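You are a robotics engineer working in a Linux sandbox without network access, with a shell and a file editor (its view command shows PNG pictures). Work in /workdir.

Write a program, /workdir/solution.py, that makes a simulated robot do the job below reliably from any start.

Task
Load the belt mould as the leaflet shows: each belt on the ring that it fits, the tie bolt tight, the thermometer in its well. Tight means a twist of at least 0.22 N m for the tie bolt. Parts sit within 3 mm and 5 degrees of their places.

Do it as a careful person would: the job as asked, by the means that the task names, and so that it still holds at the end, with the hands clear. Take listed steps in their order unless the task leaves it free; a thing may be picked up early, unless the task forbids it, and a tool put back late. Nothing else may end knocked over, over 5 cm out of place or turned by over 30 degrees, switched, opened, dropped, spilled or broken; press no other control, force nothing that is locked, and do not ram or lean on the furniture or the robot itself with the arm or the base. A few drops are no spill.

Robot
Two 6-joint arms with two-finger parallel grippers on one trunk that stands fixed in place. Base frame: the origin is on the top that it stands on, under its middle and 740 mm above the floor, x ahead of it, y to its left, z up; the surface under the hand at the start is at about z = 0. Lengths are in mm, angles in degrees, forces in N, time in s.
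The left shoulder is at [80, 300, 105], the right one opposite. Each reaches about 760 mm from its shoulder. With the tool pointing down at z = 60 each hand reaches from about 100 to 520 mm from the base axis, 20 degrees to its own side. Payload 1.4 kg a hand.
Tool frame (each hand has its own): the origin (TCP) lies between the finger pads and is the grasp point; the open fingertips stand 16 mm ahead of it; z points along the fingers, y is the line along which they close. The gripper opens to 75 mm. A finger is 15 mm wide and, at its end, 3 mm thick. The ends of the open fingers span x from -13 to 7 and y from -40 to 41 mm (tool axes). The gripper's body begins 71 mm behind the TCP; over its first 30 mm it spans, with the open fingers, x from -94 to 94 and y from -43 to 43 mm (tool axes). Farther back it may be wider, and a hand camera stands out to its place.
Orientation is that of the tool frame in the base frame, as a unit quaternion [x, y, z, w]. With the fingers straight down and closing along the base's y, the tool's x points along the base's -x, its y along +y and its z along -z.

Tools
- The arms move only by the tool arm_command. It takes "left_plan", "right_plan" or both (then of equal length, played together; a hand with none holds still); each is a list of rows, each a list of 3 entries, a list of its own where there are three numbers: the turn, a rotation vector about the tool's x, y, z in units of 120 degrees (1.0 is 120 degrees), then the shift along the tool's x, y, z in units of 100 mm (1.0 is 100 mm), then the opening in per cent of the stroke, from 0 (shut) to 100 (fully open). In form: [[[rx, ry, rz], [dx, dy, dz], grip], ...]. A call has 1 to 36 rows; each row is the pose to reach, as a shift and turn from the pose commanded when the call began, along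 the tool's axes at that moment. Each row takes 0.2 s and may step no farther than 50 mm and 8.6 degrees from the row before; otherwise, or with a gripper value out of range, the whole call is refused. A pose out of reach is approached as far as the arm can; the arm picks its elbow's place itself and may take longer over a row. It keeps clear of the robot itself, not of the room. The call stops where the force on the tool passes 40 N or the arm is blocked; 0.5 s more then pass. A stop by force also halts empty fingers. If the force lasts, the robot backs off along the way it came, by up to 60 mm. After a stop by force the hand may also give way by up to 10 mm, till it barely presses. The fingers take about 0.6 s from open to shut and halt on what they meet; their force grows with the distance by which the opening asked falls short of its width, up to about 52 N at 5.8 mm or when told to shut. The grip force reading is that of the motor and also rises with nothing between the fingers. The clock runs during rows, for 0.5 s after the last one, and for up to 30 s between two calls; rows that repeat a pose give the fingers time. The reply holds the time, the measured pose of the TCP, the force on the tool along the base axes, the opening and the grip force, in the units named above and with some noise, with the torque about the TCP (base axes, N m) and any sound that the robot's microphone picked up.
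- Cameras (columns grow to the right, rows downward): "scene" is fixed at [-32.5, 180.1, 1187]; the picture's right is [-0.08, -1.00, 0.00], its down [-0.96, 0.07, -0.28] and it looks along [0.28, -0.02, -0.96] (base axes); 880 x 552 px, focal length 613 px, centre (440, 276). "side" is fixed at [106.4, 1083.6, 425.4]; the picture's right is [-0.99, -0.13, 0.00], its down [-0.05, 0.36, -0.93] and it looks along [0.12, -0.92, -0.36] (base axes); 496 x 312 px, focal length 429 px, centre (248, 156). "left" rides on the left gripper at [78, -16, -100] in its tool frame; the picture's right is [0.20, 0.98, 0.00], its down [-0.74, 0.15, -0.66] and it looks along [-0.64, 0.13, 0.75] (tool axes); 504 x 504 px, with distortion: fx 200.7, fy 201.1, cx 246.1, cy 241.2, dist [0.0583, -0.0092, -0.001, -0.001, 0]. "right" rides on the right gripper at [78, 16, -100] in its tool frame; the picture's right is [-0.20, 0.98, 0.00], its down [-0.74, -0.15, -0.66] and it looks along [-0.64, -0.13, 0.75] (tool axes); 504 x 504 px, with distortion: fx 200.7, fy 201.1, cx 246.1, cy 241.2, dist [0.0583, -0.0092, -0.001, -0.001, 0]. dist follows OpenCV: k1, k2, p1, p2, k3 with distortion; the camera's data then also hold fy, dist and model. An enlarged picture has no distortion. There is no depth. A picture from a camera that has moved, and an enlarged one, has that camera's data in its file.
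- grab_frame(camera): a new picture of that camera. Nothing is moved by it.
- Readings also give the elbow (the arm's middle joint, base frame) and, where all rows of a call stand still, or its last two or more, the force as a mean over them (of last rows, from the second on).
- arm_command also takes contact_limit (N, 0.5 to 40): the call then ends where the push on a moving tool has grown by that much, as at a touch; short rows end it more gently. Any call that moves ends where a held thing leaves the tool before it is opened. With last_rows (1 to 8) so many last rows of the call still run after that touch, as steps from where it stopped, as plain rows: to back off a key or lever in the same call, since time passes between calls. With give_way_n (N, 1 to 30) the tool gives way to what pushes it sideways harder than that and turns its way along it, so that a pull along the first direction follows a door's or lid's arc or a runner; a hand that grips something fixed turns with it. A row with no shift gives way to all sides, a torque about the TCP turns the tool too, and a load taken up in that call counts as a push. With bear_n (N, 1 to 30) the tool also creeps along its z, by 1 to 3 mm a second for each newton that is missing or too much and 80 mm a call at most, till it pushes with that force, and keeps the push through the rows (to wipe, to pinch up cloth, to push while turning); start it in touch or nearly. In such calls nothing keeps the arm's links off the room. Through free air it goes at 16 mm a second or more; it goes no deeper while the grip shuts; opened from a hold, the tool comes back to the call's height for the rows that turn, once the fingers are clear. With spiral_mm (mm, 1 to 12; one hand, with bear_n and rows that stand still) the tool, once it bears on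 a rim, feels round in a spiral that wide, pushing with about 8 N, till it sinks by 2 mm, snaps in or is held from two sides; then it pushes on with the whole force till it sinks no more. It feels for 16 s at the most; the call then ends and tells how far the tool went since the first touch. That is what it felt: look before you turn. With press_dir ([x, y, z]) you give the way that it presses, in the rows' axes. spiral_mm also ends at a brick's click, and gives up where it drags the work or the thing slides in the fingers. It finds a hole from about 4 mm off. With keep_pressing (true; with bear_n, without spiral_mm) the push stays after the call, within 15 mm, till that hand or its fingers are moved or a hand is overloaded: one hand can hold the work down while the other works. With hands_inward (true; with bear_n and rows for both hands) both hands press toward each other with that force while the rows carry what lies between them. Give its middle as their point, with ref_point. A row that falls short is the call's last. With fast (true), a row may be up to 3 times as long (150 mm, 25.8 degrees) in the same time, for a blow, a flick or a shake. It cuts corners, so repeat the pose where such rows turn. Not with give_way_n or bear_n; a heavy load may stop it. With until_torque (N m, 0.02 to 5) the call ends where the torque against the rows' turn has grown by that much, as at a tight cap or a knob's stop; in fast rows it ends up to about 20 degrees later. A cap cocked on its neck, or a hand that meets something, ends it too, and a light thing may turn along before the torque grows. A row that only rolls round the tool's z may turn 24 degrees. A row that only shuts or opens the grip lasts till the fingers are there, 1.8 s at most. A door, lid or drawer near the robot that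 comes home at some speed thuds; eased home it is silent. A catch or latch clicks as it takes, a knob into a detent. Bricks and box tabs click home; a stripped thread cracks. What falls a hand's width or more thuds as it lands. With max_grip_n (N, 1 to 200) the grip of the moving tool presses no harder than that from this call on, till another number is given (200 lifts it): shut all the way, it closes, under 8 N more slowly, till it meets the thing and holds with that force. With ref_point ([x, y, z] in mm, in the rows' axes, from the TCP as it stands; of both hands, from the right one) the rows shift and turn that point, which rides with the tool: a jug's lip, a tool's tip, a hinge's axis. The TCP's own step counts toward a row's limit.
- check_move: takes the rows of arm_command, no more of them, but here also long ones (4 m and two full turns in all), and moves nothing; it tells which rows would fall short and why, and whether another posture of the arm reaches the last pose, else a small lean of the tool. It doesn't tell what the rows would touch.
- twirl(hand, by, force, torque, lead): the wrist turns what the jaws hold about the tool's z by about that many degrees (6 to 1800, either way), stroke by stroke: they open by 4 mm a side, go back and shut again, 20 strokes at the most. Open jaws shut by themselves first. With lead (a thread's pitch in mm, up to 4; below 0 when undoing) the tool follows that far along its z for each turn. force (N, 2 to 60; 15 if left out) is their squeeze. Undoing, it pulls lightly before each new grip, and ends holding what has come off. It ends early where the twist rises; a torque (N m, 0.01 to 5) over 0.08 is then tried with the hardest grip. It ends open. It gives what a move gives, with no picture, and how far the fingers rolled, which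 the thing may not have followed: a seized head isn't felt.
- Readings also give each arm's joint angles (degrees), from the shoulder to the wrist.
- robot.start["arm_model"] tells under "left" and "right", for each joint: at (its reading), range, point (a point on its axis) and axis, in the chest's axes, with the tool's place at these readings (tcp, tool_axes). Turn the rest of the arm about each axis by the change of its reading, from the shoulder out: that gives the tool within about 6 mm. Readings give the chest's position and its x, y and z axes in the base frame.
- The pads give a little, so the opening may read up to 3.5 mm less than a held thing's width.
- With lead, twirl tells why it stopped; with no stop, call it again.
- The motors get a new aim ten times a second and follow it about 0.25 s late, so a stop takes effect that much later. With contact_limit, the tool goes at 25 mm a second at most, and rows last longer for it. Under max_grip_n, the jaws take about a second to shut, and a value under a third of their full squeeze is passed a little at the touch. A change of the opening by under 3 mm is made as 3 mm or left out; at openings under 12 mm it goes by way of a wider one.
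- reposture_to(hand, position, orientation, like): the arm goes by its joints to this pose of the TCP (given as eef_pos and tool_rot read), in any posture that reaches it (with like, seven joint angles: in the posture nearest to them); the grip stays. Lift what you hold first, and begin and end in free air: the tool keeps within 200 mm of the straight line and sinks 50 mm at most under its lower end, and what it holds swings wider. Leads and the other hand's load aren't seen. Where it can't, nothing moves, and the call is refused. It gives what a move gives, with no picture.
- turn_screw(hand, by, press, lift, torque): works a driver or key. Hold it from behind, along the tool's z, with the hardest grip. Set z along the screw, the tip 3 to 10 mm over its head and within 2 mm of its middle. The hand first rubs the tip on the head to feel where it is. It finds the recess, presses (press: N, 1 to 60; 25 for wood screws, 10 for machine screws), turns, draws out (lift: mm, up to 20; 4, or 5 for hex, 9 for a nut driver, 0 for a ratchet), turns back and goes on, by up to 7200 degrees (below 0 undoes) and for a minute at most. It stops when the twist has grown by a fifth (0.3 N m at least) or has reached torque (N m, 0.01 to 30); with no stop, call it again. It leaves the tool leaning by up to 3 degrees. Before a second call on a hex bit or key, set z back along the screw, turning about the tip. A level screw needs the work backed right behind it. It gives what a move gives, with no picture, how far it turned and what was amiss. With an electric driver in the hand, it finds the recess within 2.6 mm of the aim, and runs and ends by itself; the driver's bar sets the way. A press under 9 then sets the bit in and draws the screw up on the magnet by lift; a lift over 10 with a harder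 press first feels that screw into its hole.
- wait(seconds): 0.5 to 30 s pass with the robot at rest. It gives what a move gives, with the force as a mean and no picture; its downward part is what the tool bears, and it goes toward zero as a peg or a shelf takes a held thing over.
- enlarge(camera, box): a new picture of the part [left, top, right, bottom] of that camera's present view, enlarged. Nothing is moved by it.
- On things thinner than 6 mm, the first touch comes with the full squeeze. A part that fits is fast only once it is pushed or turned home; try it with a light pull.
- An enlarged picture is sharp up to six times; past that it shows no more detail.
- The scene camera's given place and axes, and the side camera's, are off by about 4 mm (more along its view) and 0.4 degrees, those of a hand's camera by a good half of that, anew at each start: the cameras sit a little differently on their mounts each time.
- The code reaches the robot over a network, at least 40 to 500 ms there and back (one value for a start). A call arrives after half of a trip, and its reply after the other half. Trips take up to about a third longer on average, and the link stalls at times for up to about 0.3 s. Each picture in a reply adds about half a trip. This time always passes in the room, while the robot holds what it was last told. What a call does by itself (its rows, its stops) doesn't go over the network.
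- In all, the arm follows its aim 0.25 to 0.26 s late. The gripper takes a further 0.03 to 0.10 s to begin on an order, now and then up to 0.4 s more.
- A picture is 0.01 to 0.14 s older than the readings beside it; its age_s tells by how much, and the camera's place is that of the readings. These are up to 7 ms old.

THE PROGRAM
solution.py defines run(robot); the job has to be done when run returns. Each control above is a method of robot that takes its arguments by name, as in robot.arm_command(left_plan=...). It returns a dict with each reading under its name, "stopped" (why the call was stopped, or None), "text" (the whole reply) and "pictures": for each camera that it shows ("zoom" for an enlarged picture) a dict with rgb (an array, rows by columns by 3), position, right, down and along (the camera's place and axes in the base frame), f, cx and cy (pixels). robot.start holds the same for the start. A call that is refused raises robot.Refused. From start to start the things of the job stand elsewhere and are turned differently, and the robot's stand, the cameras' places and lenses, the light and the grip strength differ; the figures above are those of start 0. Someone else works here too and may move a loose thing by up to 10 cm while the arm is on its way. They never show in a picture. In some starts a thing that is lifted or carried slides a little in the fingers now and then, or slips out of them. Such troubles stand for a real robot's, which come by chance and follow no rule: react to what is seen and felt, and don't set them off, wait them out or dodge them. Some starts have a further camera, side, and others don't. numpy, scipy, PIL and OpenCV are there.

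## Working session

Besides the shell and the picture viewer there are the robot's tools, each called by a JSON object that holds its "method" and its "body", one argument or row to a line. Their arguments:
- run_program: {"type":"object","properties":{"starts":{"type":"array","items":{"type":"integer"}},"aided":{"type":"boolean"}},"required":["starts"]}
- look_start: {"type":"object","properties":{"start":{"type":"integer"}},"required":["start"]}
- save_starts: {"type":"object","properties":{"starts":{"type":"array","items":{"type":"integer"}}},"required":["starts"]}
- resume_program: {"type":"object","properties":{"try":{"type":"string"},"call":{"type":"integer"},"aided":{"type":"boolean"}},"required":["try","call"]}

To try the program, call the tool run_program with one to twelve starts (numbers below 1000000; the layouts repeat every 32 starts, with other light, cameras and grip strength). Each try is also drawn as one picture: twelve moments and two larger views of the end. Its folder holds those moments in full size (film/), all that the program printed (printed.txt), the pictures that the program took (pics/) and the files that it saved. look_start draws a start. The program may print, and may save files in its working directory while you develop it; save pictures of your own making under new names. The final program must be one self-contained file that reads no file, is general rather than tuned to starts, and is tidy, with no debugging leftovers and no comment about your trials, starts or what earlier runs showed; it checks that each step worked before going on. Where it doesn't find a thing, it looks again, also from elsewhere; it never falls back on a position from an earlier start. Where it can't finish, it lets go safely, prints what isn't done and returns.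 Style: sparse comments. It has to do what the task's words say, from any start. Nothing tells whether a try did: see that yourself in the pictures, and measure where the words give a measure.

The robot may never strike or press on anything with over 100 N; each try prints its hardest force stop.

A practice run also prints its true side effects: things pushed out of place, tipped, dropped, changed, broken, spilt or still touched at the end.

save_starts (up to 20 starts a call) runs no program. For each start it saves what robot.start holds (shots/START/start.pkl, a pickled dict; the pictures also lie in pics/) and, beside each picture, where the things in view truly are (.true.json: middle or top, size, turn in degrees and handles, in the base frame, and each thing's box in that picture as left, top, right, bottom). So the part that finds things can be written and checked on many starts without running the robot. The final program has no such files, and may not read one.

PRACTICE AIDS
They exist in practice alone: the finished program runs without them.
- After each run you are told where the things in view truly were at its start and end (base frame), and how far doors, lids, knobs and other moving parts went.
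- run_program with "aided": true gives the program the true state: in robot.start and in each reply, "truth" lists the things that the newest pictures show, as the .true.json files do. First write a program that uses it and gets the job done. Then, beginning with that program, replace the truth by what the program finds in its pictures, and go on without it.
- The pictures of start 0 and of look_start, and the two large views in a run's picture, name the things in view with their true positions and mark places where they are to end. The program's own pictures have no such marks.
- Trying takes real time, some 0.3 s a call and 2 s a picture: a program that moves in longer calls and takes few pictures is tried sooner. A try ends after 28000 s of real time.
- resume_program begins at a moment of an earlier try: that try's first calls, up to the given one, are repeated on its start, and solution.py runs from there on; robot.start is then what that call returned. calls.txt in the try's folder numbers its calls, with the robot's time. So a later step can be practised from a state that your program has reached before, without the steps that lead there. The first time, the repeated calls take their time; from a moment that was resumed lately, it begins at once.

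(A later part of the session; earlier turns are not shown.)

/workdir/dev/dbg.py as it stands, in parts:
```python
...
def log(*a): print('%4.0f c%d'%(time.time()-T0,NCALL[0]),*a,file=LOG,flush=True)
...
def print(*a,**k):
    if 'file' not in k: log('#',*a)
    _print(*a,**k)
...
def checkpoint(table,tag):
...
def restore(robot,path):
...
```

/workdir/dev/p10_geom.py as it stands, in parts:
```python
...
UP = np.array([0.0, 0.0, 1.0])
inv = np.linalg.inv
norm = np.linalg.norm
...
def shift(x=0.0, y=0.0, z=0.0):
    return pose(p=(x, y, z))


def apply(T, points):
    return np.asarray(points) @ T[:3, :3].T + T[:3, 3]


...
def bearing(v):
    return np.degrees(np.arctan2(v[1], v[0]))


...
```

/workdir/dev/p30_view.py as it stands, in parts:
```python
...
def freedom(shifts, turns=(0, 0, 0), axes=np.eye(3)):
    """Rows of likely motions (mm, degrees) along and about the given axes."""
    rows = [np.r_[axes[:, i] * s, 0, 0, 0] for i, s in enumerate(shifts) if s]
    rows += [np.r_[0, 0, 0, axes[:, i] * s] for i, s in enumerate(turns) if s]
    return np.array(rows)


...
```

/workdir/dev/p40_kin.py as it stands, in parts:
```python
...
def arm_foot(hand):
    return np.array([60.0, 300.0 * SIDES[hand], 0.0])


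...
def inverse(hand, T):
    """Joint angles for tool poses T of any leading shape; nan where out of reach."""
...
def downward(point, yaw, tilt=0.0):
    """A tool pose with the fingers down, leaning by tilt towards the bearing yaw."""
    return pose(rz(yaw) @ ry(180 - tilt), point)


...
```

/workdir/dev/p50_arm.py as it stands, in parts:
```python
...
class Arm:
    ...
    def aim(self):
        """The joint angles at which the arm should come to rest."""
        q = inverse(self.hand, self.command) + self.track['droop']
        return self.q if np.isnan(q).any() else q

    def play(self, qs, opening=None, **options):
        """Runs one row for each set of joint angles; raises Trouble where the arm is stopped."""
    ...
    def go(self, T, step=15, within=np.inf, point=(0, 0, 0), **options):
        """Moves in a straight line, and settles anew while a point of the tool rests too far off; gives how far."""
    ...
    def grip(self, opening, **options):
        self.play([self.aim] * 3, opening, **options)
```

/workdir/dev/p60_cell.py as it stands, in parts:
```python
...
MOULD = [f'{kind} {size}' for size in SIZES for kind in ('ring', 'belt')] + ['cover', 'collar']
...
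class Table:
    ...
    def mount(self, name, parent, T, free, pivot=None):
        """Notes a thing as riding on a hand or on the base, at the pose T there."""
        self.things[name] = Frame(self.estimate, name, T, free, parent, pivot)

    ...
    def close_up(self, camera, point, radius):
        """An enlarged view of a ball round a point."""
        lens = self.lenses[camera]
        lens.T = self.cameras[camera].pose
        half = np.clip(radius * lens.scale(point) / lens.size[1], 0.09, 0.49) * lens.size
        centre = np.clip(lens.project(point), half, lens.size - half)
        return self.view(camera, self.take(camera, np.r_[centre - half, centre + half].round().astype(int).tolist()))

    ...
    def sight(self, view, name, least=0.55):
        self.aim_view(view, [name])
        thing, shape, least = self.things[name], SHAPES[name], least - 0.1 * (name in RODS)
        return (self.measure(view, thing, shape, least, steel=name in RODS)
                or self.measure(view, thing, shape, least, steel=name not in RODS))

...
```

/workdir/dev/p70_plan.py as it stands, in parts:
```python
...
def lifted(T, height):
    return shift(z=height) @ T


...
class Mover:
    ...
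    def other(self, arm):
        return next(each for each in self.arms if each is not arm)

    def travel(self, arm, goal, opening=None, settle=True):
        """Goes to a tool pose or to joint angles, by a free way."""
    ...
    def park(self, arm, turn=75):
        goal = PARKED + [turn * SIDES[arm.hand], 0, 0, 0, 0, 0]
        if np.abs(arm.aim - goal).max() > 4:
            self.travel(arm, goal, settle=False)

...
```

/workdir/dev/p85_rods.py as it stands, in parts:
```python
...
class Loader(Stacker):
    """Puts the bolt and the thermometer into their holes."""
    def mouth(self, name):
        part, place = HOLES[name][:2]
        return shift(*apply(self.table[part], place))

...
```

```bash
cd /workdir && cat dev/p60*.py dev/p70*.py
```

```text
# ---------------------------------------------------------------- knowing the table

LEAST_MERIT = dict.fromkeys(ROUND, 0.6) | {'base': 0.55, 'holder': 0.5, 'roll': 0.55, 'bolt': 0.52, 'thermometer': 0.48}
MOULD = [f'{kind} {size}' for size in SIZES for kind in ('ring', 'belt')] + ['cover', 'collar']
NEEDED = ['base', 'leaflet'] + MOULD + list(RODS)
SEATS = {f'{kind} {size}': 18 + 21 * i + rise for i, size in enumerate(SIZES) for kind, rise in (('ring', 0), ('belt', 8))}
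SEATS.update(cover=123, collar=137)


def upright(T):
    return abs(T[2, 2]) > 0.95


class Table:
    """What stands where, kept up to date from pictures together with the errors of arms and cameras."""

    def __init__(self, robot):
        self.robot, self.estimate, self.things = robot, Estimate(), {}
        self.arms = {hand: Arm(robot, hand, self.estimate) for hand in SIDES}
        self.cameras = {hand: arm.camera for hand, arm in self.arms.items()}
        self.lenses = {camera: View(picture) for camera, picture in robot.start['pictures'].items()}
        for camera in set(self.lenses) - set(SIDES):
            T = self.lenses[camera].T
            self.cameras[camera] = Frame(self.estimate, camera, T, freedom((4, 4, 8), (0.4, 0.4, 0.4), T[:3, :3]))

    def __getitem__(self, name):
        return self.things[name].pose

    def middle(self, name):
        return apply(self[name], SHAPES[name].centre)

    def loose(self):
        return [name for name, thing in self.things.items() if not thing.parent and name in MOULD + list(RODS)]

    def missing(self):
        return [name for name in NEEDED if name not in self.things]

    def put(self, name, T, doubt=8.0):
        """Notes a thing as lying free at the pose T."""
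        if name in RODS and not upright(T):
            free = rod_freedom(T, doubt, 4.0)
        else:
            free = freedom((doubt, doubt, 0), (0, 0, 0 if isinstance(SHAPES[name], Lathe) else 3))
        self.things[name] = Frame(self.estimate, name, T, free, pivot=apply(T, SHAPES[name].centre))

    def mount(self, name, parent, T, free, pivot=None):
        """Notes a thing as riding on a hand or on the base, at the pose T there."""
        self.things[name] = Frame(self.estimate, name, T, free, parent, pivot)

    def solids(self, but=()):
        return [(SHAPES[name], thing.pose) for name, thing in self.things.items() if name not in but]

    def aim_view(self, view, but=()):
        """Gives a view its camera's best known pose and all that may hide things from it."""
        view.T, view.screens = self.cameras[view.camera].pose, self.solids(but)
        for hand, arm in self.arms.items():
            if 'fingers' not in but:
                view.screens.append((fingers(arm.width), arm.pose))
            if hand == view.camera:
                view.screens.append((PALM, arm.pose))
            else:
                centres, radii = arm.balls(arm.q, body_balls(hand))
                view.screens.append((Balls(centres, 0.75 * radii), np.eye(4)))

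    def take(self, camera, box=None):
        if box is None:
            return self.robot.grab_frame(camera=camera)['pictures'][camera]
        return self.robot.enlarge(camera=camera, box=box)['pictures']['zoom']

    def view(self, camera, picture):
        view = View(picture, camera)
        self.aim_view(view)
        return view

    def wide(self, camera):
        return self.view(camera, self.take(camera))

    def close_up(self, camera, point, radius):
        """An enlarged view of a ball round a point."""
        lens = self.lenses[camera]
        lens.T = self.cameras[camera].pose
        half = np.clip(radius * lens.scale(point) / lens.size[1], 0.09, 0.49) * lens.size
        centre = np.clip(lens.project(point), half, lens.size - half)
        return self.view(camera, self.take(camera, np.r_[centre - half, centre + half].round().astype(int).tolist()))

    def overview(self, camera):
        width, height = self.lenses[camera].size.tolist()
        boxes = [[width * i // 3, height * j // 3, width * (i + 1) // 3, height * (j + 1) // 3]
                 for i in range(3) for j in range(3)]
        return self.view(camera, stitched(self.take(camera), [self.take(camera, box) for box in boxes], 2.4))

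    def measure(self, view, frame, shape, least=0.55, blur=1.0, steel=False):
        """Fits a shape that rides on a frame, and corrects the estimate by it; gives the fit if it holds."""
        camera, T, C = self.cameras[view.camera], frame.pose, view.T
        pivot = apply(T, shape.centre)
        if Contour(view, shape, T, most=60).share < 0.2:
            return None

        def drift():
            D = C @ inv(camera.pose) @ frame.pose @ inv(T)
            return np.r_[apply(D, pivot) - pivot, rotvec(D[:3, :3])]

        H = self.estimate.slopes(camera.keys + frame.keys, drift)
        free = np.linalg.cholesky(2 * H @ self.estimate.P @ H.T + np.diag([1, 1, 1, 0.2, 0.2, 0.2])).T
        fit = Fit(view, shape, T, free, steel)
        if fit.support < least or fit.share < 0.2 or fit.count < 15:
            return None
        noise = blur * np.hypot(0.3, 0.15 * view.scale(pivot))
        root = np.linalg.cholesky(fit.firmness * min(10, fit.count / 8) / noise ** 2 + 1e-9 * np.eye(6)).T
        back = inv(free.T)
        return fit if self.estimate.update(root @ back @ H, lambda: root @ (back @ drift() - fit.x), 6.0) else None

    def sight(self, view, name, least=0.55):
        self.aim_view(view, [name])
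        thing, shape, least = self.things[name], SHAPES[name], least - 0.1 * (name in RODS)
        return (self.measure(view, thing, shape, least, steel=name in RODS)
                or self.measure(view, thing, shape, least, steel=name not in RODS))

    def sight_fingers(self, view):
        self.aim_view(view, ['fingers'])
        view.screens = []
        arm = self.arms[view.camera]
        return self.measure(view, arm, fingers(arm.width), 0.5)

    def landmarks(self, view):
        """The things that stand still and are well within a view, the largest first."""
        names = [name for name, thing in self.things.items() if name in ('base', 'holder', *ROUND)
                 and thing.parent not in self.arms.values()]
        px = view.project(np.array([self.middle(name) for name in names]))
        sizes = {name: SHAPES[name].bound * view.scale(self.middle(name)) for name in names}
        return sorted((name for name, p in zip(names, px) if (0 < p).all() and (p < view.size).all()
                       and 10 < sizes[name] < 600), key=sizes.get, reverse=True)

    def align(self, view, most=8):
        """Corrects the estimate by the landmarks in a view, first as a whole; gives how many fit."""
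        names = self.landmarks(view)[:most]
        if len(names) > 1:
            self.aim_view(view, names)
            group = Body(*[(SHAPES[name], inv(self[names[0]]) @ self[name]) for name in names])
            self.measure(view, self.things[names[0]], group, 0.35, 6.0)
        return sum(bool(self.sight(view, name)) for name in names)

    def free_for(self, name, T):
        """Whether a thing at the pose T leaves room for those already found."""
        centre = apply(T, SHAPES[name].centre)
        for other in set(self.things) - {name, *RODS}:
            if name in RODS and not upright(T) and other.split()[0] in ('belt', 'holder'):
                continue
            local = apply(inv(self[other]), centre[None]) * [1, 1, 0] + 5 * UP
            if SHAPES[other].distance(local)[0] < 9 or (other in ROUND and norm(local[0, :2]) < SHAPES[other].radius):
                return False
        return True

    def discover(self, search, names):
        self.aim_view(search.view)
        found = [each for name in names if name not in self.things for each in search.candidates(name, self.free_for)]
        for score, name, T in sorted(found, key=lambda each: -each[0]):
            if name not in self.things and score > LEAST_MERIT[name] and self.free_for(name, T):
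                self.put(name, T, 15.0)
                self.sight(search.view, name, 0.4)

    def discover_leaflet(self, view):
        self.aim_view(view)
        base = self['base']
        free = freedom((40, 20, 2), (1, 0, 4), base[:3, :3])
        fit = max((Fit(view, LEAFLET, base @ shift(x, 340), free, True) for x in (-100, -50, 0)),
                  key=lambda fit: fit.support * fit.share ** 0.3)
        if fit.support > 0.4 and fit.share > 0.3:
            self.put('leaflet', fit.T)

    def survey(self, view, *region):
        """Adds what a view shows of the things not yet found, the large ones first."""
        search = Search(view, *region)
        self.discover(search, ['base', 'holder', 'roll'])
        if 'base' in self.things and 'leaflet' not in self.things:
            self.discover_leaflet(view)
        self.discover(search, MOULD)
        self.discover(search, RODS)


# ---------------------------------------------------------------- moving about

PARKED = np.array([0, -27.7, 96.6, 33.1, 0, 0])
EFFORT = np.array([6.0, 6.0, 5.0, 3.5, 3.0, 1.5])


def shortfall(value, enough):
    """A cost that grows from 0 to 1 as a margin shrinks from enough to nothing."""
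    return np.clip(1 - value / enough, 0, None) ** 2


def lifted(T, height):
    return shift(z=height) @ T


class Room:
    """The free space for one arm, with what it holds."""

    def __init__(self, table, arm, opening=None, but=(), alone=False):
        self.arm = arm
        self.carried = self.riding(table, arm, arm.opening if opening is None else opening, but)
        self.solids = table.solids([*but, *(each.load for each in table.arms.values())]) + [(MAST, np.eye(4))]
        self.solids += [(PEDESTAL, shift(*each.foot)) for each in table.arms.values() if each is not arm]
        if 'leaflet' in table.things:
            self.solids.append((BOARD, table['leaflet']))
        for other in table.arms.values():
            if other is not arm and not alone:
                carried = self.riding(table, other, other.width, but)
                self.solids.append((Balls(*other.balls(other.q, carried)), np.eye(4)))

    @staticmethod
    def riding(table, arm, opening, but=()):
        balls = [hand_balls(arm.hand, opening)]
        if arm.load and arm.load not in but:
            balls.append(load_balls(SHAPES[arm.load], table.things[arm.load].local))
        return np.vstack(balls)

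    def gaps(self, qs, floor=0.0):
        """The least distance to anything, for each set of joint angles."""
        centres, radii = self.arm.balls(qs, self.carried)
        gaps = np.minimum(centres[..., 2] - radii - floor, 60)
        for shape, T in self.solids:
            near = np.nonzero(norm(centres - apply(T, shape.centre), axis=-1) - radii - shape.bound < np.minimum(gaps, 40))
            if len(near[0]):
                gaps[near] = np.minimum(gaps[near], shape.distance(apply(inv(T), centres[near])) - radii[near[-1]])
        riding = slice(-len(self.carried), None)
        own = norm(centres[:, riding, None] - centres[:, None, :7], axis=-1) - radii[riding, None] - radii[:7]
        return np.minimum(gaps.min(1), own.min((1, 2)) + 5)

    def best(self, paths, extra=0.0, least=2.0, enough=12.0):
        """Of tool poses by [step of a path, kind, variant]: each kind's least awkward variant, and its cost."""
        paths = np.asarray(paths)
        qs = self.arm.joints(paths)
        play = slack(qs).min(0)
        heights = (paths[..., 2, :3] @ self.carried[:, :3].T + paths[..., 2, 3:] - self.carried[:, 3]).min(0)
        strain = shortfall(qs[..., 2].min(0) - 14, 35) + 2 * shortfall(play, 12) + norm(qs[0, ..., 4:] / [90, 150], axis=-1)
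        strain += extra + 4 * shortfall(heights[..., self.carried[:, 3] > 10].min(-1), enough)
        strain[(play < 2) | (heights.min(-1) < least - 1)] = np.inf
        variants, costs = np.zeros(len(play), int), np.full(len(play), np.inf)
        for choice in strain.argsort(1).T:
            i = np.flatnonzero(strain[np.arange(len(play)), choice] < costs)
            if not len(i):
                break
            gaps = np.min([self.gaps(q[i, choice[i]], -enough) for q in qs], 0)
            cost = np.where(gaps < least, np.inf, 4 * shortfall(gaps, enough) + strain[i, choice[i]])
            variants[i] = np.where(cost < costs[i], choice[i], variants[i])
            costs[i] = np.minimum(cost, costs[i])
        return variants, costs

    def route(self, start, goal):
        """Waypoints in joint space, from a road map whose roads are checked as they are wanted."""
        ends = np.array([start, goal])
        margins, places = self.gaps(ends, 10), forward(self.arm.hand, ends)[:, :3, 3]
        random = np.random.default_rng(1)
        for spread, least in ((0.7, 22), (1.5, 22), (1.5, 14), (2.5, 6)):
            t = random.random((250, 1))
            noise = random.normal(size=(250, 6)) * random.random((250, 1)) * spread * [18, 25, 25, 10, 12, 12]
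            noise[:, 3] -= noise[:, 1] + noise[:, 2]
            high = [np.r_[q[0], PARKED[1:4], q[4:] * k] for q in ends for k in (0, 1)]
            high += [self.arm.joints(lifted(T, rise)) for T in self.arm.at(ends) for rise in (25, 50)]
            nodes = np.clip(np.vstack([start + t * (goal - start) + noise, high]), LOWEST + 3, HIGHEST - 3)
            nodes = nodes[~np.isnan(nodes).any(1)]
            nodes = np.vstack([ends, nodes[self.gaps(nodes, 10) > 20]])
            lengths = cdist(nodes * EFFORT, nodes * EFFORT)
            costs, checked = lengths + 30, set()
            while len(checked) < 900:
                total, before = dijkstra(costs, indices=0, return_predecessors=True)
                if total[1] > 1e6:
                    break
                path = [1]
                while path[0]:
                    path.insert(0, before[path[0]])
                roads = [road for road in zip(path, path[1:]) if road not in checked]
                if not roads:
                    return list(nodes[path])
                for i, j in roads:
                    qs = np.linspace(nodes[i], nodes[j], int(lengths[i, j] / 14) + 3)
                    gaps, away = self.gaps(qs, 10), cdist(forward(self.arm.hand, qs)[:, :3, 3], places)
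                    clear = (gaps > (np.minimum(margins, 0.7 * margins) - 2 + away * least / 100).min(1, initial=least)).all()
                    toll = lengths[i, j] * 4 * shortfall(gaps, 40).mean() if clear else 1e7
                    costs[i, j] = costs[j, i] = costs[i, j] + toll
                    checked |= {(i, j), (j, i)}
        raise Trouble(f'no free way for the {self.arm.hand} arm')

    def paced(self, waypoints, step):
        """Rows along straight legs in joint space, easing in and out of each leg and slow where it is tight."""
        rows = []
        for a, b in zip(waypoints, waypoints[1:]):
            qs = np.linspace(a, b, 25)
            far = norm(np.diff(self.arm.balls(qs, self.carried)[0], axis=0), axis=-1).max(1)
            speeds = np.clip(0.9 * self.gaps((qs[1:] + qs[:-1]) / 2), 10, step)
            times = np.r_[0, np.cumsum(np.maximum(far / speeds, np.abs(b - a).max() / 24 / 7) + 1e-6)]
            ramp = np.cumsum([0.4] + [1] * int(times[-1]) + [0.5, 0.1])
            rows += [a + (b - a) * t for t in np.interp(ramp / ramp[-1], times / times[-1], np.linspace(0, 1, 25))]
        return rows


class Mover:
    """Takes the arms from place to place, and their cameras to what they are to see."""

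    def __init__(self, table):
        self.table, self.arms = table, list(table.arms.values())

    def other(self, arm):
        return next(each for each in self.arms if each is not arm)

    def travel(self, arm, goal, opening=None, settle=True):
        """Goes to a tool pose or to joint angles, by a free way."""
        goal = arm.joints(goal) if goal.ndim == 2 else goal
        if slack(goal) < -1.5:
            raise Trouble(f'{arm.hand} arm cannot reach')
        room = Room(self.table, arm, max(arm.opening, opening or 0, arm.width))
        rows = room.paced(room.route(arm.aim, goal), 30 if arm.load else 40)
        (arm.settle if settle else arm.play)(rows, opening)

    def park(self, arm, turn=75):
        goal = PARKED + [turn * SIDES[arm.hand], 0, 0, 0, 0, 0]
        if np.abs(arm.aim - goal).max() > 4:
            self.travel(arm, goal, settle=False)

    def vantage(self, arm, point, distance, aside=0, tilt=0):
        """A tool pose from which the hand's camera sees a point well, and its cost."""
        yaws, tilts, nearer = np.mgrid[-75:76:15, -30:91:6, 0:3].reshape(3, -1)
        ahead = bearing(point - arm.foot)
        poses = np.array([downward(point, ahead + a, t) @ shift(5, 0, distance * (0.22 * k - 1))
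                          for a, t, k in zip(yaws, tilts, nearer)])
        room = Room(self.table, arm, alone=not self.other(arm).load)
        variants, costs = room.best([[poses]], np.abs(yaws - aside) / 15 + np.abs(tilts - tilt) / 25 + nearer / 2, 20, 45)
        return poses[variants[0]], costs[0]

    def behold(self, arm, point, distance=170, aside=0, tilt=0):
        """Brings a hand's camera to look at a point; gives its wide view, or None if it cannot."""
        T, cost = self.vantage(arm, point, distance, aside, tilt)
        if np.isinf(cost):
            return None
        if not self.other(arm).load:
            self.park(self.other(arm))
        self.travel(arm, T)
        view = self.table.wide(arm.hand)
        self.table.sight_fingers(view)
        self.table.align(view)
        return view

    def unfold(self):
        """Lifts both hands from where they start to above all that stands on the table."""
        for arm in self.arms:
            arm.play(Room(self.table, arm).paced([arm.aim, np.r_[arm.aim[0], PARKED[1:]]], 40))

    def look_from_above(self, wanted):
        """Surveys with the fixed camera, with the arms swung here and there, until the wanted things are found."""
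        for turns in ((80, 80), (-5, -5), (40, 120), (120, 40)):
            if all(name in self.table.things for name in wanted):
                return
            for arm, turn in zip(self.arms, turns):
                self.park(arm, turn)
            self.table.survey(self.table.overview('scene'))

    def look_around(self, wanted):
        """Goes over the table with the hands' cameras, until the wanted things are found."""
        spots = apply(self.table['base'], [(x, y, 0) for x in (0, -220, 220, -440, 440) for y in (-150, 120)])
        for spot in spots:
            if all(name in self.table.things for name in wanted):
                return
            view = self.behold(min(self.arms, key=lambda arm: self.vantage(arm, spot, 210)[1]), spot, 210)
            if view:
                self.table.survey(view, spot[:2] - 230, spot[:2] + 230)

    def calibrate(self, arm):
        """Looks at known things from several postures, which shows the errors of the arm."""
        points = [self.table.middle(name) for name in self.table.things if name in ('base', *ROUND)]
        points.sort(key=lambda point: norm(point - arm.foot))
        points = sorted(points[:7], key=lambda point: bearing(point - arm.foot))
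        middle = np.mean(points, 0)
        for point, distance, aside in ((middle, 200, 0), (points[0], 150, -30), (points[-1], 150, 30),
                                       (self.table.middle('base'), 170, -30)):
            self.behold(arm, point, distance, aside)
```

```bash
cd /workdir && cat dev/p75*.py dev/p80*.py dev/p85*.py
```

```text
# ---------------------------------------------------------------- taking and leaving things

PAD = np.array([-1.5, 0.0, 8.0])
FINGERTIPS = np.array([(5, 0, 14.5), (-6.5, 0, 12.1)])
SPINS = np.array([pose(rz(a)) for a in range(0, 360, 10)])


class Hold:
    """A way to hold a thing: its pose T in the tool frame, and the width between the pads."""

    def __init__(self, T, width, force, cost=0.0):
        self.T, self.width, self.force, self.cost = T, width, force, cost
        self.opening = min(width + 12, STROKE)
        self.height = apply(inv(T), PAD)[2]


def part_holds(name):
    """Rings by their body, belts by their wall, the others by their sides."""
    radius, kind = SHAPES[name].radius, name.split()[0]
    width, force, tips = {'ring': (2 * radius - 8, 30, 10.5), 'belt': (4, 12, 7.5)}.get(kind, (2 * radius, 30, 3.5))
    holds = []
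    for tilt in range(-35, 51, 5):
        tool = downward((0, 0, 0), 0, tilt) @ shift(*-PAD)
        tool = lifted(tool, tips - apply(tool, FINGERTIPS)[:, 2].min())
        for aside in (radius - 1.65, 1.65 - radius) if kind == 'belt' else (0,):
            holds.append(Hold(inv(shift(y=aside) @ tool), width, force, abs(tilt - 8) / 40))
    return holds


def rod_holds(shape, height, width, slants, cost):
    """Holds across the axis at a height; slant is the angle from the fingers to the rod's tip."""
    outline = np.vstack([beads((6, 0, 14), (6, 0, -70), 29), beads((-6, 0, 12), (-78, 0, -71), 37)])
    hand = np.vstack([outline + [0, width / 2 + 2.5, 0], beads((-90, 0, -60), (90, 0, -80), 40)])
    poses = [shift(*PAD) @ pose(ry(180 + slant)) @ shift(z=-height) for slant in slants]
    return [Hold(T, width, 35, cost + (slant < 0) / 2) for T, slant in zip(poses, slants)
            if shape.distance(apply(inv(T), hand)).min() > 2]


def both_ways(*span):
    return [sign * slant for slant in range(*span) for sign in (1, -1)]


HOLDS = {name: part_holds(name) for name in MOULD}
HOLDS['bolt'] = [hold for height, width, cost in ((120, 8, 0), (108, 8, 0.3), (80, 8, 0.6), (162, 38, 2))
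                 for hold in rod_holds(BOLT, height, width, both_ways(54, 125, 10), cost)]
HOLDS['thermometer'] = (rod_holds(THERMOMETER, 62, 38, range(-50, 111, 10), 0)
                        + rod_holds(THERMOMETER, 22, 3.8, both_ways(90, 181, 15), 0)
                        + rod_holds(THERMOMETER, 34, 3.8, both_ways(75, 121, 15), 0.5))
RESTS = {'bolt': [pose(rz(yaw)) @ lying(85, 11.5, 5.5) for yaw in range(0, 360, 30)],
         'thermometer': [ON_DIAL] + [pose(rz(yaw)) @ lying(34, 12, 17) for yaw in range(0, 360, 45)]}
MEETINGS = [pose(rz(yaw) @ ry(90), (x, 0, z)) @ shift(z=-40)
            for x, z in ((230, 200), (330, 230), (400, 300)) for yaw in (-115, -90, -65, 65, 90, 115)]


def backed(T, distance, in_air=False):
    """Tool poses drawn back from a grasp: along the fingers, or as nearly upwards as the pads allow."""
    way = -T[..., :3, 2] if in_air else unit(UP - T[..., 2:3, 1] * T[..., :3, 1])
    T = T.copy()
    T[..., :3, 3] += distance * way
    return T


def aligned(R, T):
    """The pose with the origin and axis of T whose spin about that axis is nearest to the turn R."""
    return pose(swing(R[:3, 2], T[:3, 2]) @ R[:3, :3], T[:3, 3])


class Plan:
    """For each hand and hold of a thing: what it costs to get it to its goal, and where to take it first."""

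    def __init__(self, costs):
        self.costs, self.stations = costs, {}

    def add(self, stations, stances, partners=None):
        """Allows for a change of grip at each station: on the table or, between partner holds, in the air."""
        before = self.costs.copy()
        for T in stations:
            here = stances(T)
            onward = here + before
            onward = onward.min() if partners is None else np.where(partners, onward[::-1, None], np.inf).min(2)
            for key in zip(*np.nonzero(here + onward + 1 < self.costs)):
                self.stations[key] = T, partners is not None
            self.costs = np.minimum(self.costs, here + onward + 1)


class Handler(Mover):
    """Picks things up, hands them over and sets them down."""

    def holder(self, name):
        return next((arm for arm in self.arms if arm.load == name), None)

    def stances(self, arm, name, T, holds, backs=(0, 20, 50), but=(), in_air=False, alone=True):
        """For each hold of a thing at the pose T: the best spin about its axis, and the cost."""
        poses = T @ SPINS @ inv([hold.T for hold in holds])[:, None]
        openings = np.array([hold.opening for hold in holds])
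        askew = np.abs(poses[..., 2, 1]) * (0 if in_air else 3)
        spins, costs = np.zeros(len(holds), int), np.zeros(len(holds))
        for opening in set(openings):
            i = openings == opening
            room = Room(self.table, arm, opening, [name, *but], alone)
            spins[i], costs[i] = room.best([backed(poses[i], back, in_air) for back in backs], askew[i])
        return SPINS[spins], costs + [hold.cost / 2 for hold in holds]

    def ratings(self, name, T, **options):
        return np.array([self.stances(arm, name, T, HOLDS[name], **options)[1] for arm in self.arms])

    def rests(self, name):
        """Poses in which a thing may be left on the table, with room round it and near both arms."""
        table, shape = self.table, SHAPES[name]
        spots = apply(table['base'], np.mgrid[-330:331:30, -150:181:30, 0:1].reshape(3, -1).T)
        solids = table.solids([name]) + [(MAST, np.eye(4))] + [(PEDESTAL, shift(*arm.foot)) for arm in self.arms]
        awkward = sum((norm(spots - arm.foot, axis=1) - 330) ** 2 for arm in self.arms) ** 0.5
        attitudes, rests = RESTS.get(name, [np.eye(4)] * 3), []
        for T in attitudes:
            axis = apply(T, np.linspace(0, shape.top, 6)[:, None] * UP) * [1, 1, 0] + 6 * UP
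            points = (spots[:, None] + axis).reshape(-1, 3)
            gaps = np.min([solid.distance(apply(inv(S), points)) for solid, S in solids], 0)
            gaps = gaps.reshape(len(spots), -1).min(1) - shape.radius
            best = np.argmin(awkward + 300 * shortfall(gaps, 60) + 1e4 * (gaps < 10))
            rests += [shift(*spots[best]) @ T] * int(gaps[best] >= 10)
            awkward = awkward + 150 / len(attitudes) * (norm(spots - spots[best], axis=1) < 70)
        return rests

    def check_place(self, arm, name, margin):
        """Makes sure that a thing lies where it is thought to; seeks it nearby if not."""
        table = self.table
        was = table.middle(name)
        view = table.close_up(arm.hand, was, SHAPES[name].bound + margin)
        if table.sight(view, name):
            return
        if self.holder(name):
            return self.sight_load(self.holder(name), view)
        table.put(name, table[name], 6.0)
        if not table.sight(view, name, 0.6):
            del table.things[name]
            table.survey(table.wide(arm.hand), was[:2] - 170, was[:2] + 170)
            raise Trouble(f'{name} was not where it had been seen')

    def pick(self, arm, name, hold, spin):
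        """Takes a thing from the table, or from the other hand."""
        table, giver = self.table, self.holder(name)
        turn = table[name] @ spin

        def grasp(back):
            return backed(aligned(turn, table[name]) @ inv(hold.T), back, bool(giver))

        if not giver:
            self.park(self.other(arm))
        self.travel(arm, grasp(50), hold.opening)
        self.check_place(arm, name, 35)
        arm.go(grasp(20))
        self.check_place(arm, name, 18)
        if arm.go(grasp(0), 6, 1.4, shake=1.3, shaking=0.8, free=False) > 4:
            raise Trouble(f'something keeps the hand from {name}')
        self.close_on(arm, name, hold)
        if giver:
            giver.grip(giver.hold.opening + 8)
            giver.load = None
        leaving = giver or arm
        leaving.play(leaving.line(backed(leaving.at(leaving.aim), 45, bool(giver)), 10))
        if name in RODS:
            self.sight_load(arm)

    def close_on(self, arm, name, hold):
        arm.grip(0, max_grip_n=hold.force)
        if not max(hold.width - 4.5, 1.0) < arm.width < hold.width + 2.5:
            arm.grip(hold.opening)
            raise Trouble(f'the grip on {name} failed')
        held = inv(arm.pose) @ self.table[name]
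        held[1, 3] += hold.T[1, 3] - apply(held, hold.height * UP)[1]
        arm.load, arm.hold = name, hold
        self.doubt_hold(arm, held)

    def doubt_hold(self, arm, held=None, scale=1.0):
        """Allows for the load having slid in the fingers."""
        held = self.table.things[arm.load].local if held is None else held
        free = freedom((1.5 * scale, 0.5, 1.5 * scale), (1.5, 2.5 * scale, 1.5))
        self.table.mount(arm.load, arm, held, free, PAD)

    def sight_load(self, arm, view=None):
        table = self.table
        view = view or table.close_up(arm.hand, table.middle(arm.load), SHAPES[arm.load].bound + 20)
        for scale, least in ((1, 0.55), (4, 0.6)):
            self.doubt_hold(arm, scale=scale)
            if table.sight(view, arm.load, least):
                return
        raise Trouble(f'{arm.load} is not seen in the hand')

    def bearer(self, arm, T, **options):
        """The spin about its axis in which a hand best brings its load to the pose T, as a turn of the load."""
        held = copy(arm.hold)
        held.T = self.table.things[arm.load].local
        spins, costs = self.stances(arm, arm.load, T, [held], **options)
        if np.isinf(costs[0]):
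            raise Trouble(f'{arm.hand} arm cannot bring {arm.load} to its place')
        return T @ spins[0] @ inv(held.T)

    def carrying(self, arm, turn, T):
        """The tool pose near a given turn that puts the load's origin and axis on those of T."""
        held = self.table.things[arm.load].local
        return aligned(turn @ held, T) @ inv(held)

    def release(self, arm, opening):
        arm.grip(opening)
        name, arm.load = arm.load, None
        self.table.put(name, self.table[name], 3.0)

    def set_down(self, arm, T):
        name, turn = arm.load, self.bearer(arm, T, backs=(2, 35))
        self.travel(arm, backed(self.carrying(arm, turn, T), 25))
        self.sight_load(arm)
        arm.go(self.carrying(arm, turn, T), 5, 2.0, shake=1.3, shaking=0.8, free=False)
        self.release(arm, arm.hold.opening)
        self.table.put(name, T, 3.0)
        arm.go(backed(arm.at(arm.aim), 45), 10)
        self.check_place(arm, name, 30)

    def plan(self, name, goal_costs):
        """Adds changes of grip to a plan until there is an easy way to the goal."""
        plan, start = Plan(goal_costs), self.ratings(name, self.table[name])
        heights = np.array([hold.height for hold in HOLDS[name]])
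        partners = heights - heights[:, None] > 25
        if name == 'thermometer' and (start + plan.costs).min() > 5:
            plan.add(MEETINGS, lambda T: self.ratings(name, T, backs=(0, 50), in_air=True), partners)
        for enough in (5 + 3 * (name in RODS), 99):
            if (start + plan.costs).min() > enough:
                plan.add(self.rests(name), lambda T: self.ratings(name, T))
        return plan

    def take(self, name, plan):
        """Takes a thing with the hand and hold that suit a plan best; gives their numbers."""
        giver = self.holder(name)
        ways = [self.stances(arm, name, self.table[name], HOLDS[name], in_air=bool(giver), alone=not giver)
                for arm in self.arms]
        costs = plan.costs + [cost + (np.inf if arm is giver else 0) for arm, (_, cost) in zip(self.arms, ways)]
        a, h = np.unravel_index(costs.argmin(), costs.shape)
        if np.isinf(costs[a, h]):
            raise Trouble(f'no hand can take {name}')
        self.pick(self.arms[a], name, HOLDS[name][h], ways[a][0][h])
        return a, h

    def fetch(self, name, goal_costs):
        """Gets a thing into a hand that can bring it to its goal; gives that arm."""
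        plan = self.plan(name, goal_costs)
        for _ in range(5):
            key = self.take(name, plan)
            arm = self.arms[key[0]]
            if key not in plan.stations:
                return arm
            T, in_air = plan.stations[key]
            if in_air:
                self.travel(arm, self.carrying(arm, self.bearer(arm, T, backs=(0, 50), in_air=True), T))
                self.sight_load(arm)
            else:
                self.set_down(arm, T)
        raise Trouble(f'{name} does not come within reach')


# ---------------------------------------------------------------- stacking the mould

class Stacker(Handler):
    """Puts rings, belts, cover and collar on the base."""

    def seat(self, name):
        """Where a part belongs: on the axis of the part that it slips over."""
        below = ['base'] + [other for other in MOULD[:MOULD.index(name)] if not other.startswith('belt')]
        return shift(*self.table[below[-1]][:2, 3], SEATS[name])

    def see_mould(self, arm, name):
        """Looks at the top of the mould, where the named part belongs; gives the view."""
        below = (['base'] + MOULD[:MOULD.index(name)])[-3:]
        for radius in (65, 150)[len(below) == 1:]:
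            view = self.table.close_up(arm.hand, self.seat(name)[:3, 3] + 10 * UP, radius)
            if sum(bool(self.table.sight(view, other)) for other in below):
                return view
        raise Trouble('the mould is not where it had been seen')

    def stack(self, name):
        table, belt = self.table, name.startswith('belt')
        touch = 13 if belt else 5
        way = dict(backs=(8 * belt, touch + 25), but=['base', 'ring' + name[4:]])
        arm = self.holder(name) or self.fetch(name, self.ratings(name, self.seat(name), **way))
        turn = self.bearer(arm, self.seat(name), **way)

        def over(height):
            return self.carrying(arm, turn, lifted(self.seat(name), height))

        self.travel(arm, over(touch + 22))
        for step in range(5):
            self.sight_load(arm, self.see_mould(arm, name))
            if step and norm((table[name] - self.seat(name))[:2, 3]) < 0.8 + 0.2 * step:
                break
            arm.go(over(touch + 4), 8, 1.2)
        # A belt is let go when the finger inside it is about to meet its ring.
        lowest = 14 + SEATS[name] - apply(over(0), FINGERTIPS)[:, 2].min() if belt else -0.5
        arm.go(over(lowest), 3, 2.0, shake=1.2, shaking=0.8, free=False)
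        self.release(arm, arm.width + 4 if belt else arm.hold.opening)
        for _ in range(4):
            arm.go(lifted(arm.at(arm.aim), 28), 6)
            if self.seated(arm, name):
                return
            if not belt or norm((table[name] - self.seat(name))[:2, 3]) > 8:
                break
            self.press_belt(arm, name)
        table.put(name, table[name], 3.0)
        raise Trouble(f'{name} does not sit in its place')

    def press_belt(self, arm, name):
        """Pushes a belt that hangs on its ring down with both fingertips."""
        T = arm.at(arm.aim)
        T = pose(swing(T[:3, 1], T[:3, 1] * [1, 1, 0]) @ T[:3, :3])
        tips = apply(T, FINGERTIPS)
        T[:3, 3] = self.seat(name)[:3, 3] + 12 * UP - [*tips.mean(0)[:2], tips[:, 2].min()]
        arm.go(lifted(T, 16), 8, 1.0, opening=2 * SHAPES[name].radius - 7)
        arm.go(lifted(T, -0.5), 2, 2.0, shake=1.2, shaking=0.8, free=False)

    def seated(self, arm, name):
        """Looks whether a part sits in its place, and if so notes it as part of the mould."""
        table = self.table
        base = table.things['base']
        for scale in (1, 2.5):
            table.mount(name, base, inv(base.pose) @ self.seat(name), scale * freedom((1.5, 1.5, 3), (4, 4, 0)))
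            if table.sight(self.see_mould(arm, name), name):
                break
        else:
            del table.things[name]
            raise Trouble(f'{name} is not seen in its place')
        off, lean = (table[name] - self.seat(name))[:3, 3], angle(table[name][:3, 2], UP)
        print(name, arm.hand, 'off', off.round(1), round(lean, 1))
        if norm(off) > 2.2 or lean > 3.5:
            return False
        table.mount(name, base, inv(base.pose) @ shift(*off[:2] / 2) @ self.seat(name), freedom((0.4, 0.4, 0.2)))
        return True


# ---------------------------------------------------------------- bolt and thermometer

# What each goes into, the mouth of its hole there, and how far the hand takes it in.
HOLES = {'bolt': ('collar', 16 * UP, 95, 133), 'thermometer': ('base', WELL_AT, 35, 44)}


class Loader(Stacker):
    """Puts the bolt and the thermometer into their holes."""

    def mouth(self, name):
        part, place = HOLES[name][:2]
        return shift(*apply(self.table[part], place))

    def watch(self, name, camera):
        """Looks at a rod and the mould together; tells whether both were seen."""
        table, shape = self.table, SHAPES[name]
        view = table.close_up(camera, (table.middle(name) + self.mouth(name)[:3, 3]) / 2, shape.bound + 45)
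        marks = MOULD[-4:] if name == 'bolt' else ['base'] + MOULD[:4]
        return sum(bool(table.sight(view, mark)) for mark in marks) and bool(table.sight(view, name))

    def stray(self, name):
        """How far the tip of a rod is beside its hole, and how unsure that is."""
        table = self.table

        def offset():
            return (table[name] - self.mouth(name))[:2, 3]

        H = table.estimate.slopes(table.things[name].keys + table.things[HOLES[name][0]].keys, offset)
        return norm(offset()), np.sqrt(np.linalg.eigvalsh(H @ table.estimate.P @ H.T)[-1])

    def line_up(self, arm, name, over):
        """Brings the tip just over its hole, while the other hand looks on from one side and another."""
        watcher = self.other(arm)
        for step, aside in enumerate((-40, 40, 0, -40, 40, 0)):
            point = self.mouth(name)[:3, 3] + SHAPES[name].bound / 2 * UP
            if not step or self.stray(name)[1] > 0.6:
                self.behold(watcher, point, SHAPES[name].bound + 130, aside, 50)
            seen = [camera for camera in self.table.cameras if self.watch(name, camera)]
            off, unsure = self.stray(name)
            print(name, 'seen by', seen, round(off, 1), round(unsure, 2))
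            if not seen:
                self.sight_load(arm)
            elif step and off < 1.0 + 0.2 * step and unsure < 0.5 + 0.15 * step:
                return
            arm.go(over(8), 8, 1.5, self.table.things[name].local[:3, 3])
        raise Trouble(f'{name} does not come over its hole')

    def insert(self, name):
        table, depth = self.table, HOLES[name][2]
        way = dict(backs=(0, depth / 2, depth + 35))
        goal = lifted(self.mouth(name), -depth)
        arm = self.holder(name) or self.fetch(name, self.ratings(name, goal, **way))
        self.park(self.other(arm))
        turn = self.bearer(arm, goal, **way)

        def over(height):
            return self.carrying(arm, turn, lifted(self.mouth(name), height))

        self.travel(arm, over(35))
        self.sight_load(arm)
        self.line_up(arm, name, over)
        arm.go(over(-18), 4, shake=1.0, shaking=0.7, free=False)
        self.doubt_hold(arm, scale=2)
        seen = [camera for camera in table.cameras if self.watch(name, camera)]
        print(name, 'seen by', seen, (table[name] - self.mouth(name))[:3, 3], angle(table[name][:3, 2], UP))
        if not seen or table[name][2, 3] > self.mouth(name)[2, 3] - 9 or self.stray(name)[0] > 5:
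            raise Trouble(f'{name} does not go into its hole')
        if arm.go(over(-depth), 4, shake=1.0, shaking=0.7, free=False) > 12:
            raise Trouble(f'{name} sticks in its hole')
        self.release(arm, 52)
        self.note_rod(name)
        arm.go(backed(arm.at(arm.aim), 55, True), 10)
        for camera in table.cameras:
            self.watch(name, camera)
        print(name, (table[name] - self.mouth(name))[:3, 3])

    def note_rod(self, name):
        base = self.table.things['base']
        T = inv(base.pose) @ lifted(self.mouth(name), -HOLES[name][3])
        self.table.mount(name, base, T, freedom((0.7, 0.7, 6)))
```

```bash
cd /workdir && cat dev/dv.py | head -60; cat mk; tail -25 runs/024_start0/log.txt; cat > dev/t22.py <<'E'
from dv import *
for z in (134,150,160,170,176):
  for r in (265,300,340,387):
    p=arm_foot('left')+[r,0,z]
    print(z,r,[int(np.nan_to_num(inverse('left',downward(p,y))[3])) for y in (0,45,90,114)])
E
cd dev && python t22.py
```

```text
import json,pickle,glob,sys,time,os
from PIL import Image
for f in sorted(glob.glob('/workdir/dev/p[0-9][0-9]_*.py')): exec(compile(open(f).read(),f,'exec'))
np.set_printoptions(precision=2,suppress=True,linewidth=170)
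def loadpic(f):
    d=json.load(open(f[:-4]+'.json'));d['rgb']=np.array(Image.open(f).convert('RGB'));return d
def truth(s):
    T={}
    for f in glob.glob(f'/workdir/shots/{s%32}/pics/*.true.json')+glob.glob(f'/workdir/shots/{s%32+32}/pics/*.true.json'):
        for x in json.load(open(f))['things']:
            n=x['name'];d=int(x['size'][0])
            k=f'ring{d}' if n.endswith('ring') else f'belt{d}' if n.endswith('belt') else n.split()[-1]
            T[k]=x
    return T
def dots(im,view,shape,T,f,steel=False,r=12):
    v=view.part(apply(T,shape.centre),shape.bound,steel);k=Contour(v,shape,T)
    if len(k.px):
        for p,o in zip(k.px-v.c+view.c,k.offsets(2.3)):
            cv2.circle(im,tuple(np.int32(f(p)*16)),r,(0,255,0) if abs(o)<1.3 else (255,0,0),-1,cv2.LINE_AA,4)
def draw(view,items,z=1,r=12):
    im=cv2.resize(view.rgb,None,fx=z,fy=z,interpolation=cv2.INTER_CUBIC)
    for sh,T in items: dots(im,view,sh,T,lambda p:(p+.5)*z-.5,sh in(BOLT,THERMOMETER,LEAFLET),r)
    return im
def crop(view,shape,T,w=200,text='',steel=False,k=1.25):
    c=view.project(apply(T,shape.centre));r=shape.bound*view.scale(apply(T,shape.centre))*k;z=w/2/r
    im=cv2.warpAffine(view.rgb,np.array([[z,0,w/2-z*c[0]],[0,z,w/2-z*c[1]]]),(w,w),flags=cv2.INTER_CUBIC)
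    dots(im,view,shape,T,lambda p:(p-c)*z+w/2,steel)
    cv2.putText(im,text,(2,12),0,0.42,(255,0,255),1)
    return im
def tile(ims,cols,out='/workdir/m.png',w=None):
    if w: ims=[cv2.resize(i,(w,int(w*i.shape[0]/i.shape[1])),interpolation=cv2.INTER_AREA) for i in ims]
    h=max(i.shape[0] for i in ims);w=max(i.shape[1] for i in ims)
    W=np.zeros((h*((len(ims)+cols-1)//cols),w*cols,3),np.uint8)
    for k,i in enumerate(ims): W[k//cols*h:k//cols*h+i.shape[0],k%cols*w:k%cols*w+i.shape[1]]=i
    Image.fromarray(W).save(out)

class Fake:
    Refused=Exception
    def __init__(s,start): s.start=pickle.load(open(f'/workdir/shots/{start%32}/start.pkl','rb'))
def offline(path,start):
    st=pickle.load(open(path,'rb'));t=Table(Fake(start))
    for h,(c,o,l,m) in st['arms'].items():
        a=t.arms[h];a.sent=a.told=c;a.q=inverse(h,c);a.opening,a.load=o,l;a.camera.anchor=m;a.width=o
    for n,(A,F,p,v) in sorted(st['things'].items(),key=lambda kv:kv[1][2] is not None):
        t.things[n]=Frame(t.estimate,n,A,F,p and (t.arms.get(p) or t.things[p]),v)
    t.estimate.x,t.estimate.P,t.estimate.slots=st['x'],st['P'],st['slots']
    return t
def why(room,q):
    c,r=room.arm.balls(np.array([q]),room.carried);c=c[0];o=[]
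    for sh,T in room.solids:
        d=sh.distance(apply(inv(T),c))-r;o.append((round(d.min()),next((n for n,x in SHAPES.items() if x is sh),type(sh).__name__),int(d.argmin())))
    return sorted(o)[:3],round((c[:,2]-r).min()),room.gaps(np.array([q])).round()
#!/bin/bash
cd /workdir; if [ -z "$1" ]; then cat dev/p[0-9]*.py > solution.py; else cat dev/p[0-9]*.py dev/dbg.py dev/$1.py > solution.py; fi; python -m pyflakes solution.py 2>/dev/null | head; python -m py_compile solution.py
 179 c301    see left cover no sup 0.67 sh 0.56 moved [ 0.4 -0.1  0.5] 0.0
 180 c301    see left collar no sup 0.70 sh 0.88 moved [ 0.3 -0.3  0.5] 0.0
 180 c301    see left collar no sup 0.72 sh 0.88 moved [ 0.3 -0.2  0.5] 0.0
 180 c301    see left bolt no sup 0.44 sh 0.54 moved [-0.1  0.  -5. ] 0.0
 180 c301    see left bolt no sup 0.33 sh 0.54 moved [-0.1  0.9 -4.4] 0.1
 183 c302    see right ring 36 OK sup 0.88 sh 0.37 moved [ 0.5 -0.7  0.1] 0.1
 183 c302    see right belt 36 OK sup 0.80 sh 0.99 moved [ 0.2 -0.1 -0.1] 0.1
 183 c302    see right cover OK sup 0.55 sh 0.79 moved [-0.  -0.1  0.1] 0.1
 183 c302    see right collar OK sup 0.80 sh 0.68 moved [ 0.2 -0.1  0.1] 0.0
 183 c302    see right bolt no sup 0.40 sh 0.48 moved [ 0.8 -0.6 -4.3] 0.2
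 183 c302    see right bolt no sup 0.40 sh 0.48 moved [ 1.3 -0.7 -4.4] 0.2
 186 c303    see scene ring 36 no sup 0.00 sh 0.00 moved [0. 0. 0.] 0.0
 186 c303    see scene ring 36 no sup 0.57 sh 0.20 moved [-0.1 -0.  -0. ] 0.0
 186 c303    see scene cover no sup 0.73 sh 0.44 moved [ 0.8 -0.2  0.2] 0.0
 186 c303    see scene cover OK sup 0.56 sh 0.44 moved [ 0.7 -0.2  0.2] 0.0
 186 c303    see scene collar OK sup 0.70 sh 0.28 moved [ 0.7 -0.   0.2] 0.0
 186 c303    see scene bolt no sup 0.38 sh 0.61 moved [ 0.1  1.4 -2.3] 0.2
 186 c303    see scene bolt no sup 0.39 sh 0.61 moved [ -0.8   0.9 -11.9] 0.2
 188 c304    see side ring 36 OK sup 0.87 sh 0.28 moved [0.2 0.  0.1] 0.0
 188 c304    see side belt 36 OK sup 0.96 sh 0.42 moved [ 0.2 -0.   0.1] 0.0
 188 c304    see side cover OK sup 0.69 sh 0.54 moved [ 0.3  0.1 -0.1] 0.0
 188 c304    see side collar OK sup 0.71 sh 0.83 moved [0.4 0.  0.2] 0.0
 188 c304    see side bolt OK sup 0.54 sh 0.54 moved [ 0.3  0.1 -4.5] 0.0
 188 c304 # bolt [   0.2    0.1 -137.5]
 188 c304 checkpoint bolt
134 265 [78, 77, 77, 77]
134 300 [79, 79, 77, 77]
134 340 [83, 82, 79, 78]
134 387 [91, 88, 83, 81]
150 265 [81, 81, 81, 81]
150 300 [83, 82, 81, 81]
150 340 [87, 85, 83, 82]
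150 387 [96, 93, 88, 85]
160 265 [84, 83, 83, 83]
160 300 [85, 85, 83, 83]
160 340 [89, 88, 85, 84]
160 387 [100, 96, 90, 88]
170 265 [86, 86, 85, 85]
170 300 [88, 87, 86, 85]
170 340 [92, 91, 88, 87]
170 387 [105, 100, 93, 90]
176 265 [87, 87, 87, 87]
176 300 [89, 89, 87, 87]
176 340 [94, 92, 89, 88]
176 387 [110, 102, 95, 92]
```

```bash
cd /workdir && cat > dev/e9.py <<'E'

def tau(arm):
    F=np.array(arm.reply[arm.hand+'_force']);t=np.array(arm.reply[arm.hand+'_wrist_torque'])
    R=arm.told[:3,:3]
    return R[:,2]@(t+np.cross(R@[0.044,0,0],F)), R[:,2]@t
def run(robot):
    table=restore(robot,'/workdir/runs/024_start0/ck_bolt.pkl');st=Loader(table)
    base=table.things['base']
    table.mount('bolt',base,inv(base.pose)@lifted(st.mouth('bolt'),-139),freedom((0.7,0.7,1)))
    knob=apply(table['bolt'],161*UP)
    arm=min(st.arms,key=lambda a:norm(knob-a.foot));log(arm.hand,knob,norm((knob-arm.foot)[:2]))
    st.park(st.other(arm))
    def at(roll,dz=0):
        k=apply(table['bolt'],161*UP)
        return downward(k+dz*UP,bearing(k-arm.foot)-roll)@shift(44,0,40)
    st.travel(arm,at(0,22),75)
    def look():
        for c in (arm.hand,'scene'):
            v=table.close_up(c,apply(table['bolt'],140*UP),70)
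            for n in MOULD[-4:]+['bolt']: table.sight(v,n)
        log('bolt',table['bolt'][:3,3])
    look()
    arm.go(at(0),6,1.0,(-44,0,-40));look()
    arm.go(at(-90),15,1.0,(-44,0,-40));look()
    arm.grip(0,max_grip_n=30);look()
    q=arm.aim.copy()
    for k in range(6):
        q[5]+=30
        arm.play([q],);log('turn',arm.aim-arm.q,'tau %.2f %.2f'%tau(arm),arm.reply[arm.hand+'_force'],arm.width,arm.reply.get('sound'))
    look()
    log(arm.reply['text'])
    arm.grip(55)
    checkpoint(table,'s1')
E
./mk e9
```

```text
(no output)
```

{"method": "resume_program", "body": {
  "try": "024_start0",
  "call": 304
}}

```text
start 0: the program ran to its end; ended at 930 s after 26 calls; force stops 0; side effects: none; picture: runs/025_start0/film.png
truly, at the start (base frame, mm): largest mould ring middle [167.0, 234.0, 13.0], turned -67.0 degrees; uncured belt middle [151.0, 83.0, 6.0], turned -8.0 degrees; large mould ring middle [423.0, 148.0, 13.0], turned -117.0 degrees; uncured belt middle [555.0, -265.0, 6.0], turned 108.0 degrees; medium mould ring middle [320.0, 329.0, 13.0], turned -162.0 degrees; uncured belt middle [462.0, -383.0, 6.0], turned 103.0 degrees; small mould ring middle [383.0, 523.0, 13.0], turned 25.0 degrees; uncured belt middle [411.0, 18.0, 6.0], turned 110.0 degrees; smallest mould ring middle [172.0, 412.0, 13.0], turned -86.0 degrees; uncured belt middle [321.0, -124.0, 6.0], turned 156.0 degrees; mould cover middle [476.0, 253.0, 10.0], turned 76.0 degrees; thrust collar middle [486.0, -29.0, 8.0], turned 46.0 degrees; dial thermometer middle [606.0, -382.0, 34.0], turned -117.0 degrees; tie bolt middle [301.0, -312.0, 12.0], turned 32.0 degrees; bolt holder middle [455.0, -230.0, 45.0], turned -90.0 degrees; mould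 base middle [305.0, 100.0, 24.0], turned -90.0 degrees
truly, at the end (base frame, mm): largest mould ring middle [305.0, 100.0, 31.0], turned -115.0 degrees; uncured belt middle [305.0, 100.0, 32.0], turned 15.0 degrees; large mould ring middle [305.0, 99.0, 52.0], turned -140.0 degrees; uncured belt middle [305.0, 99.0, 53.0], turned 159.0 degrees; medium mould ring middle [305.0, 99.0, 73.0], turned 154.0 degrees; uncured belt middle [305.0, 99.0, 74.0], turned 164.0 degrees; small mould ring middle [305.0, 100.0, 94.0], turned -46.0 degrees; uncured belt middle [305.0, 100.0, 95.0], turned 88.0 degrees; smallest mould ring middle [305.0, 100.0, 115.0], turned 152.0 degrees; uncured belt middle [305.0, 100.0, 116.0], turned 174.0 degrees; mould cover middle [306.0, 100.0, 133.0], turned 47.0 degrees; thrust collar middle [306.0, 100.0, 145.0], turned 68.0 degrees; dial thermometer middle [606.0, -382.0, 34.0], turned -117.0 degrees; tie bolt middle [305.0, 100.0, 98.0], turned 20.0 degrees; mould base middle [305.0, 100.0, 24.0], turned -90.0 degrees; leaflet middle [651.0, 82.0, 133.0], turned -91.0 degrees
```

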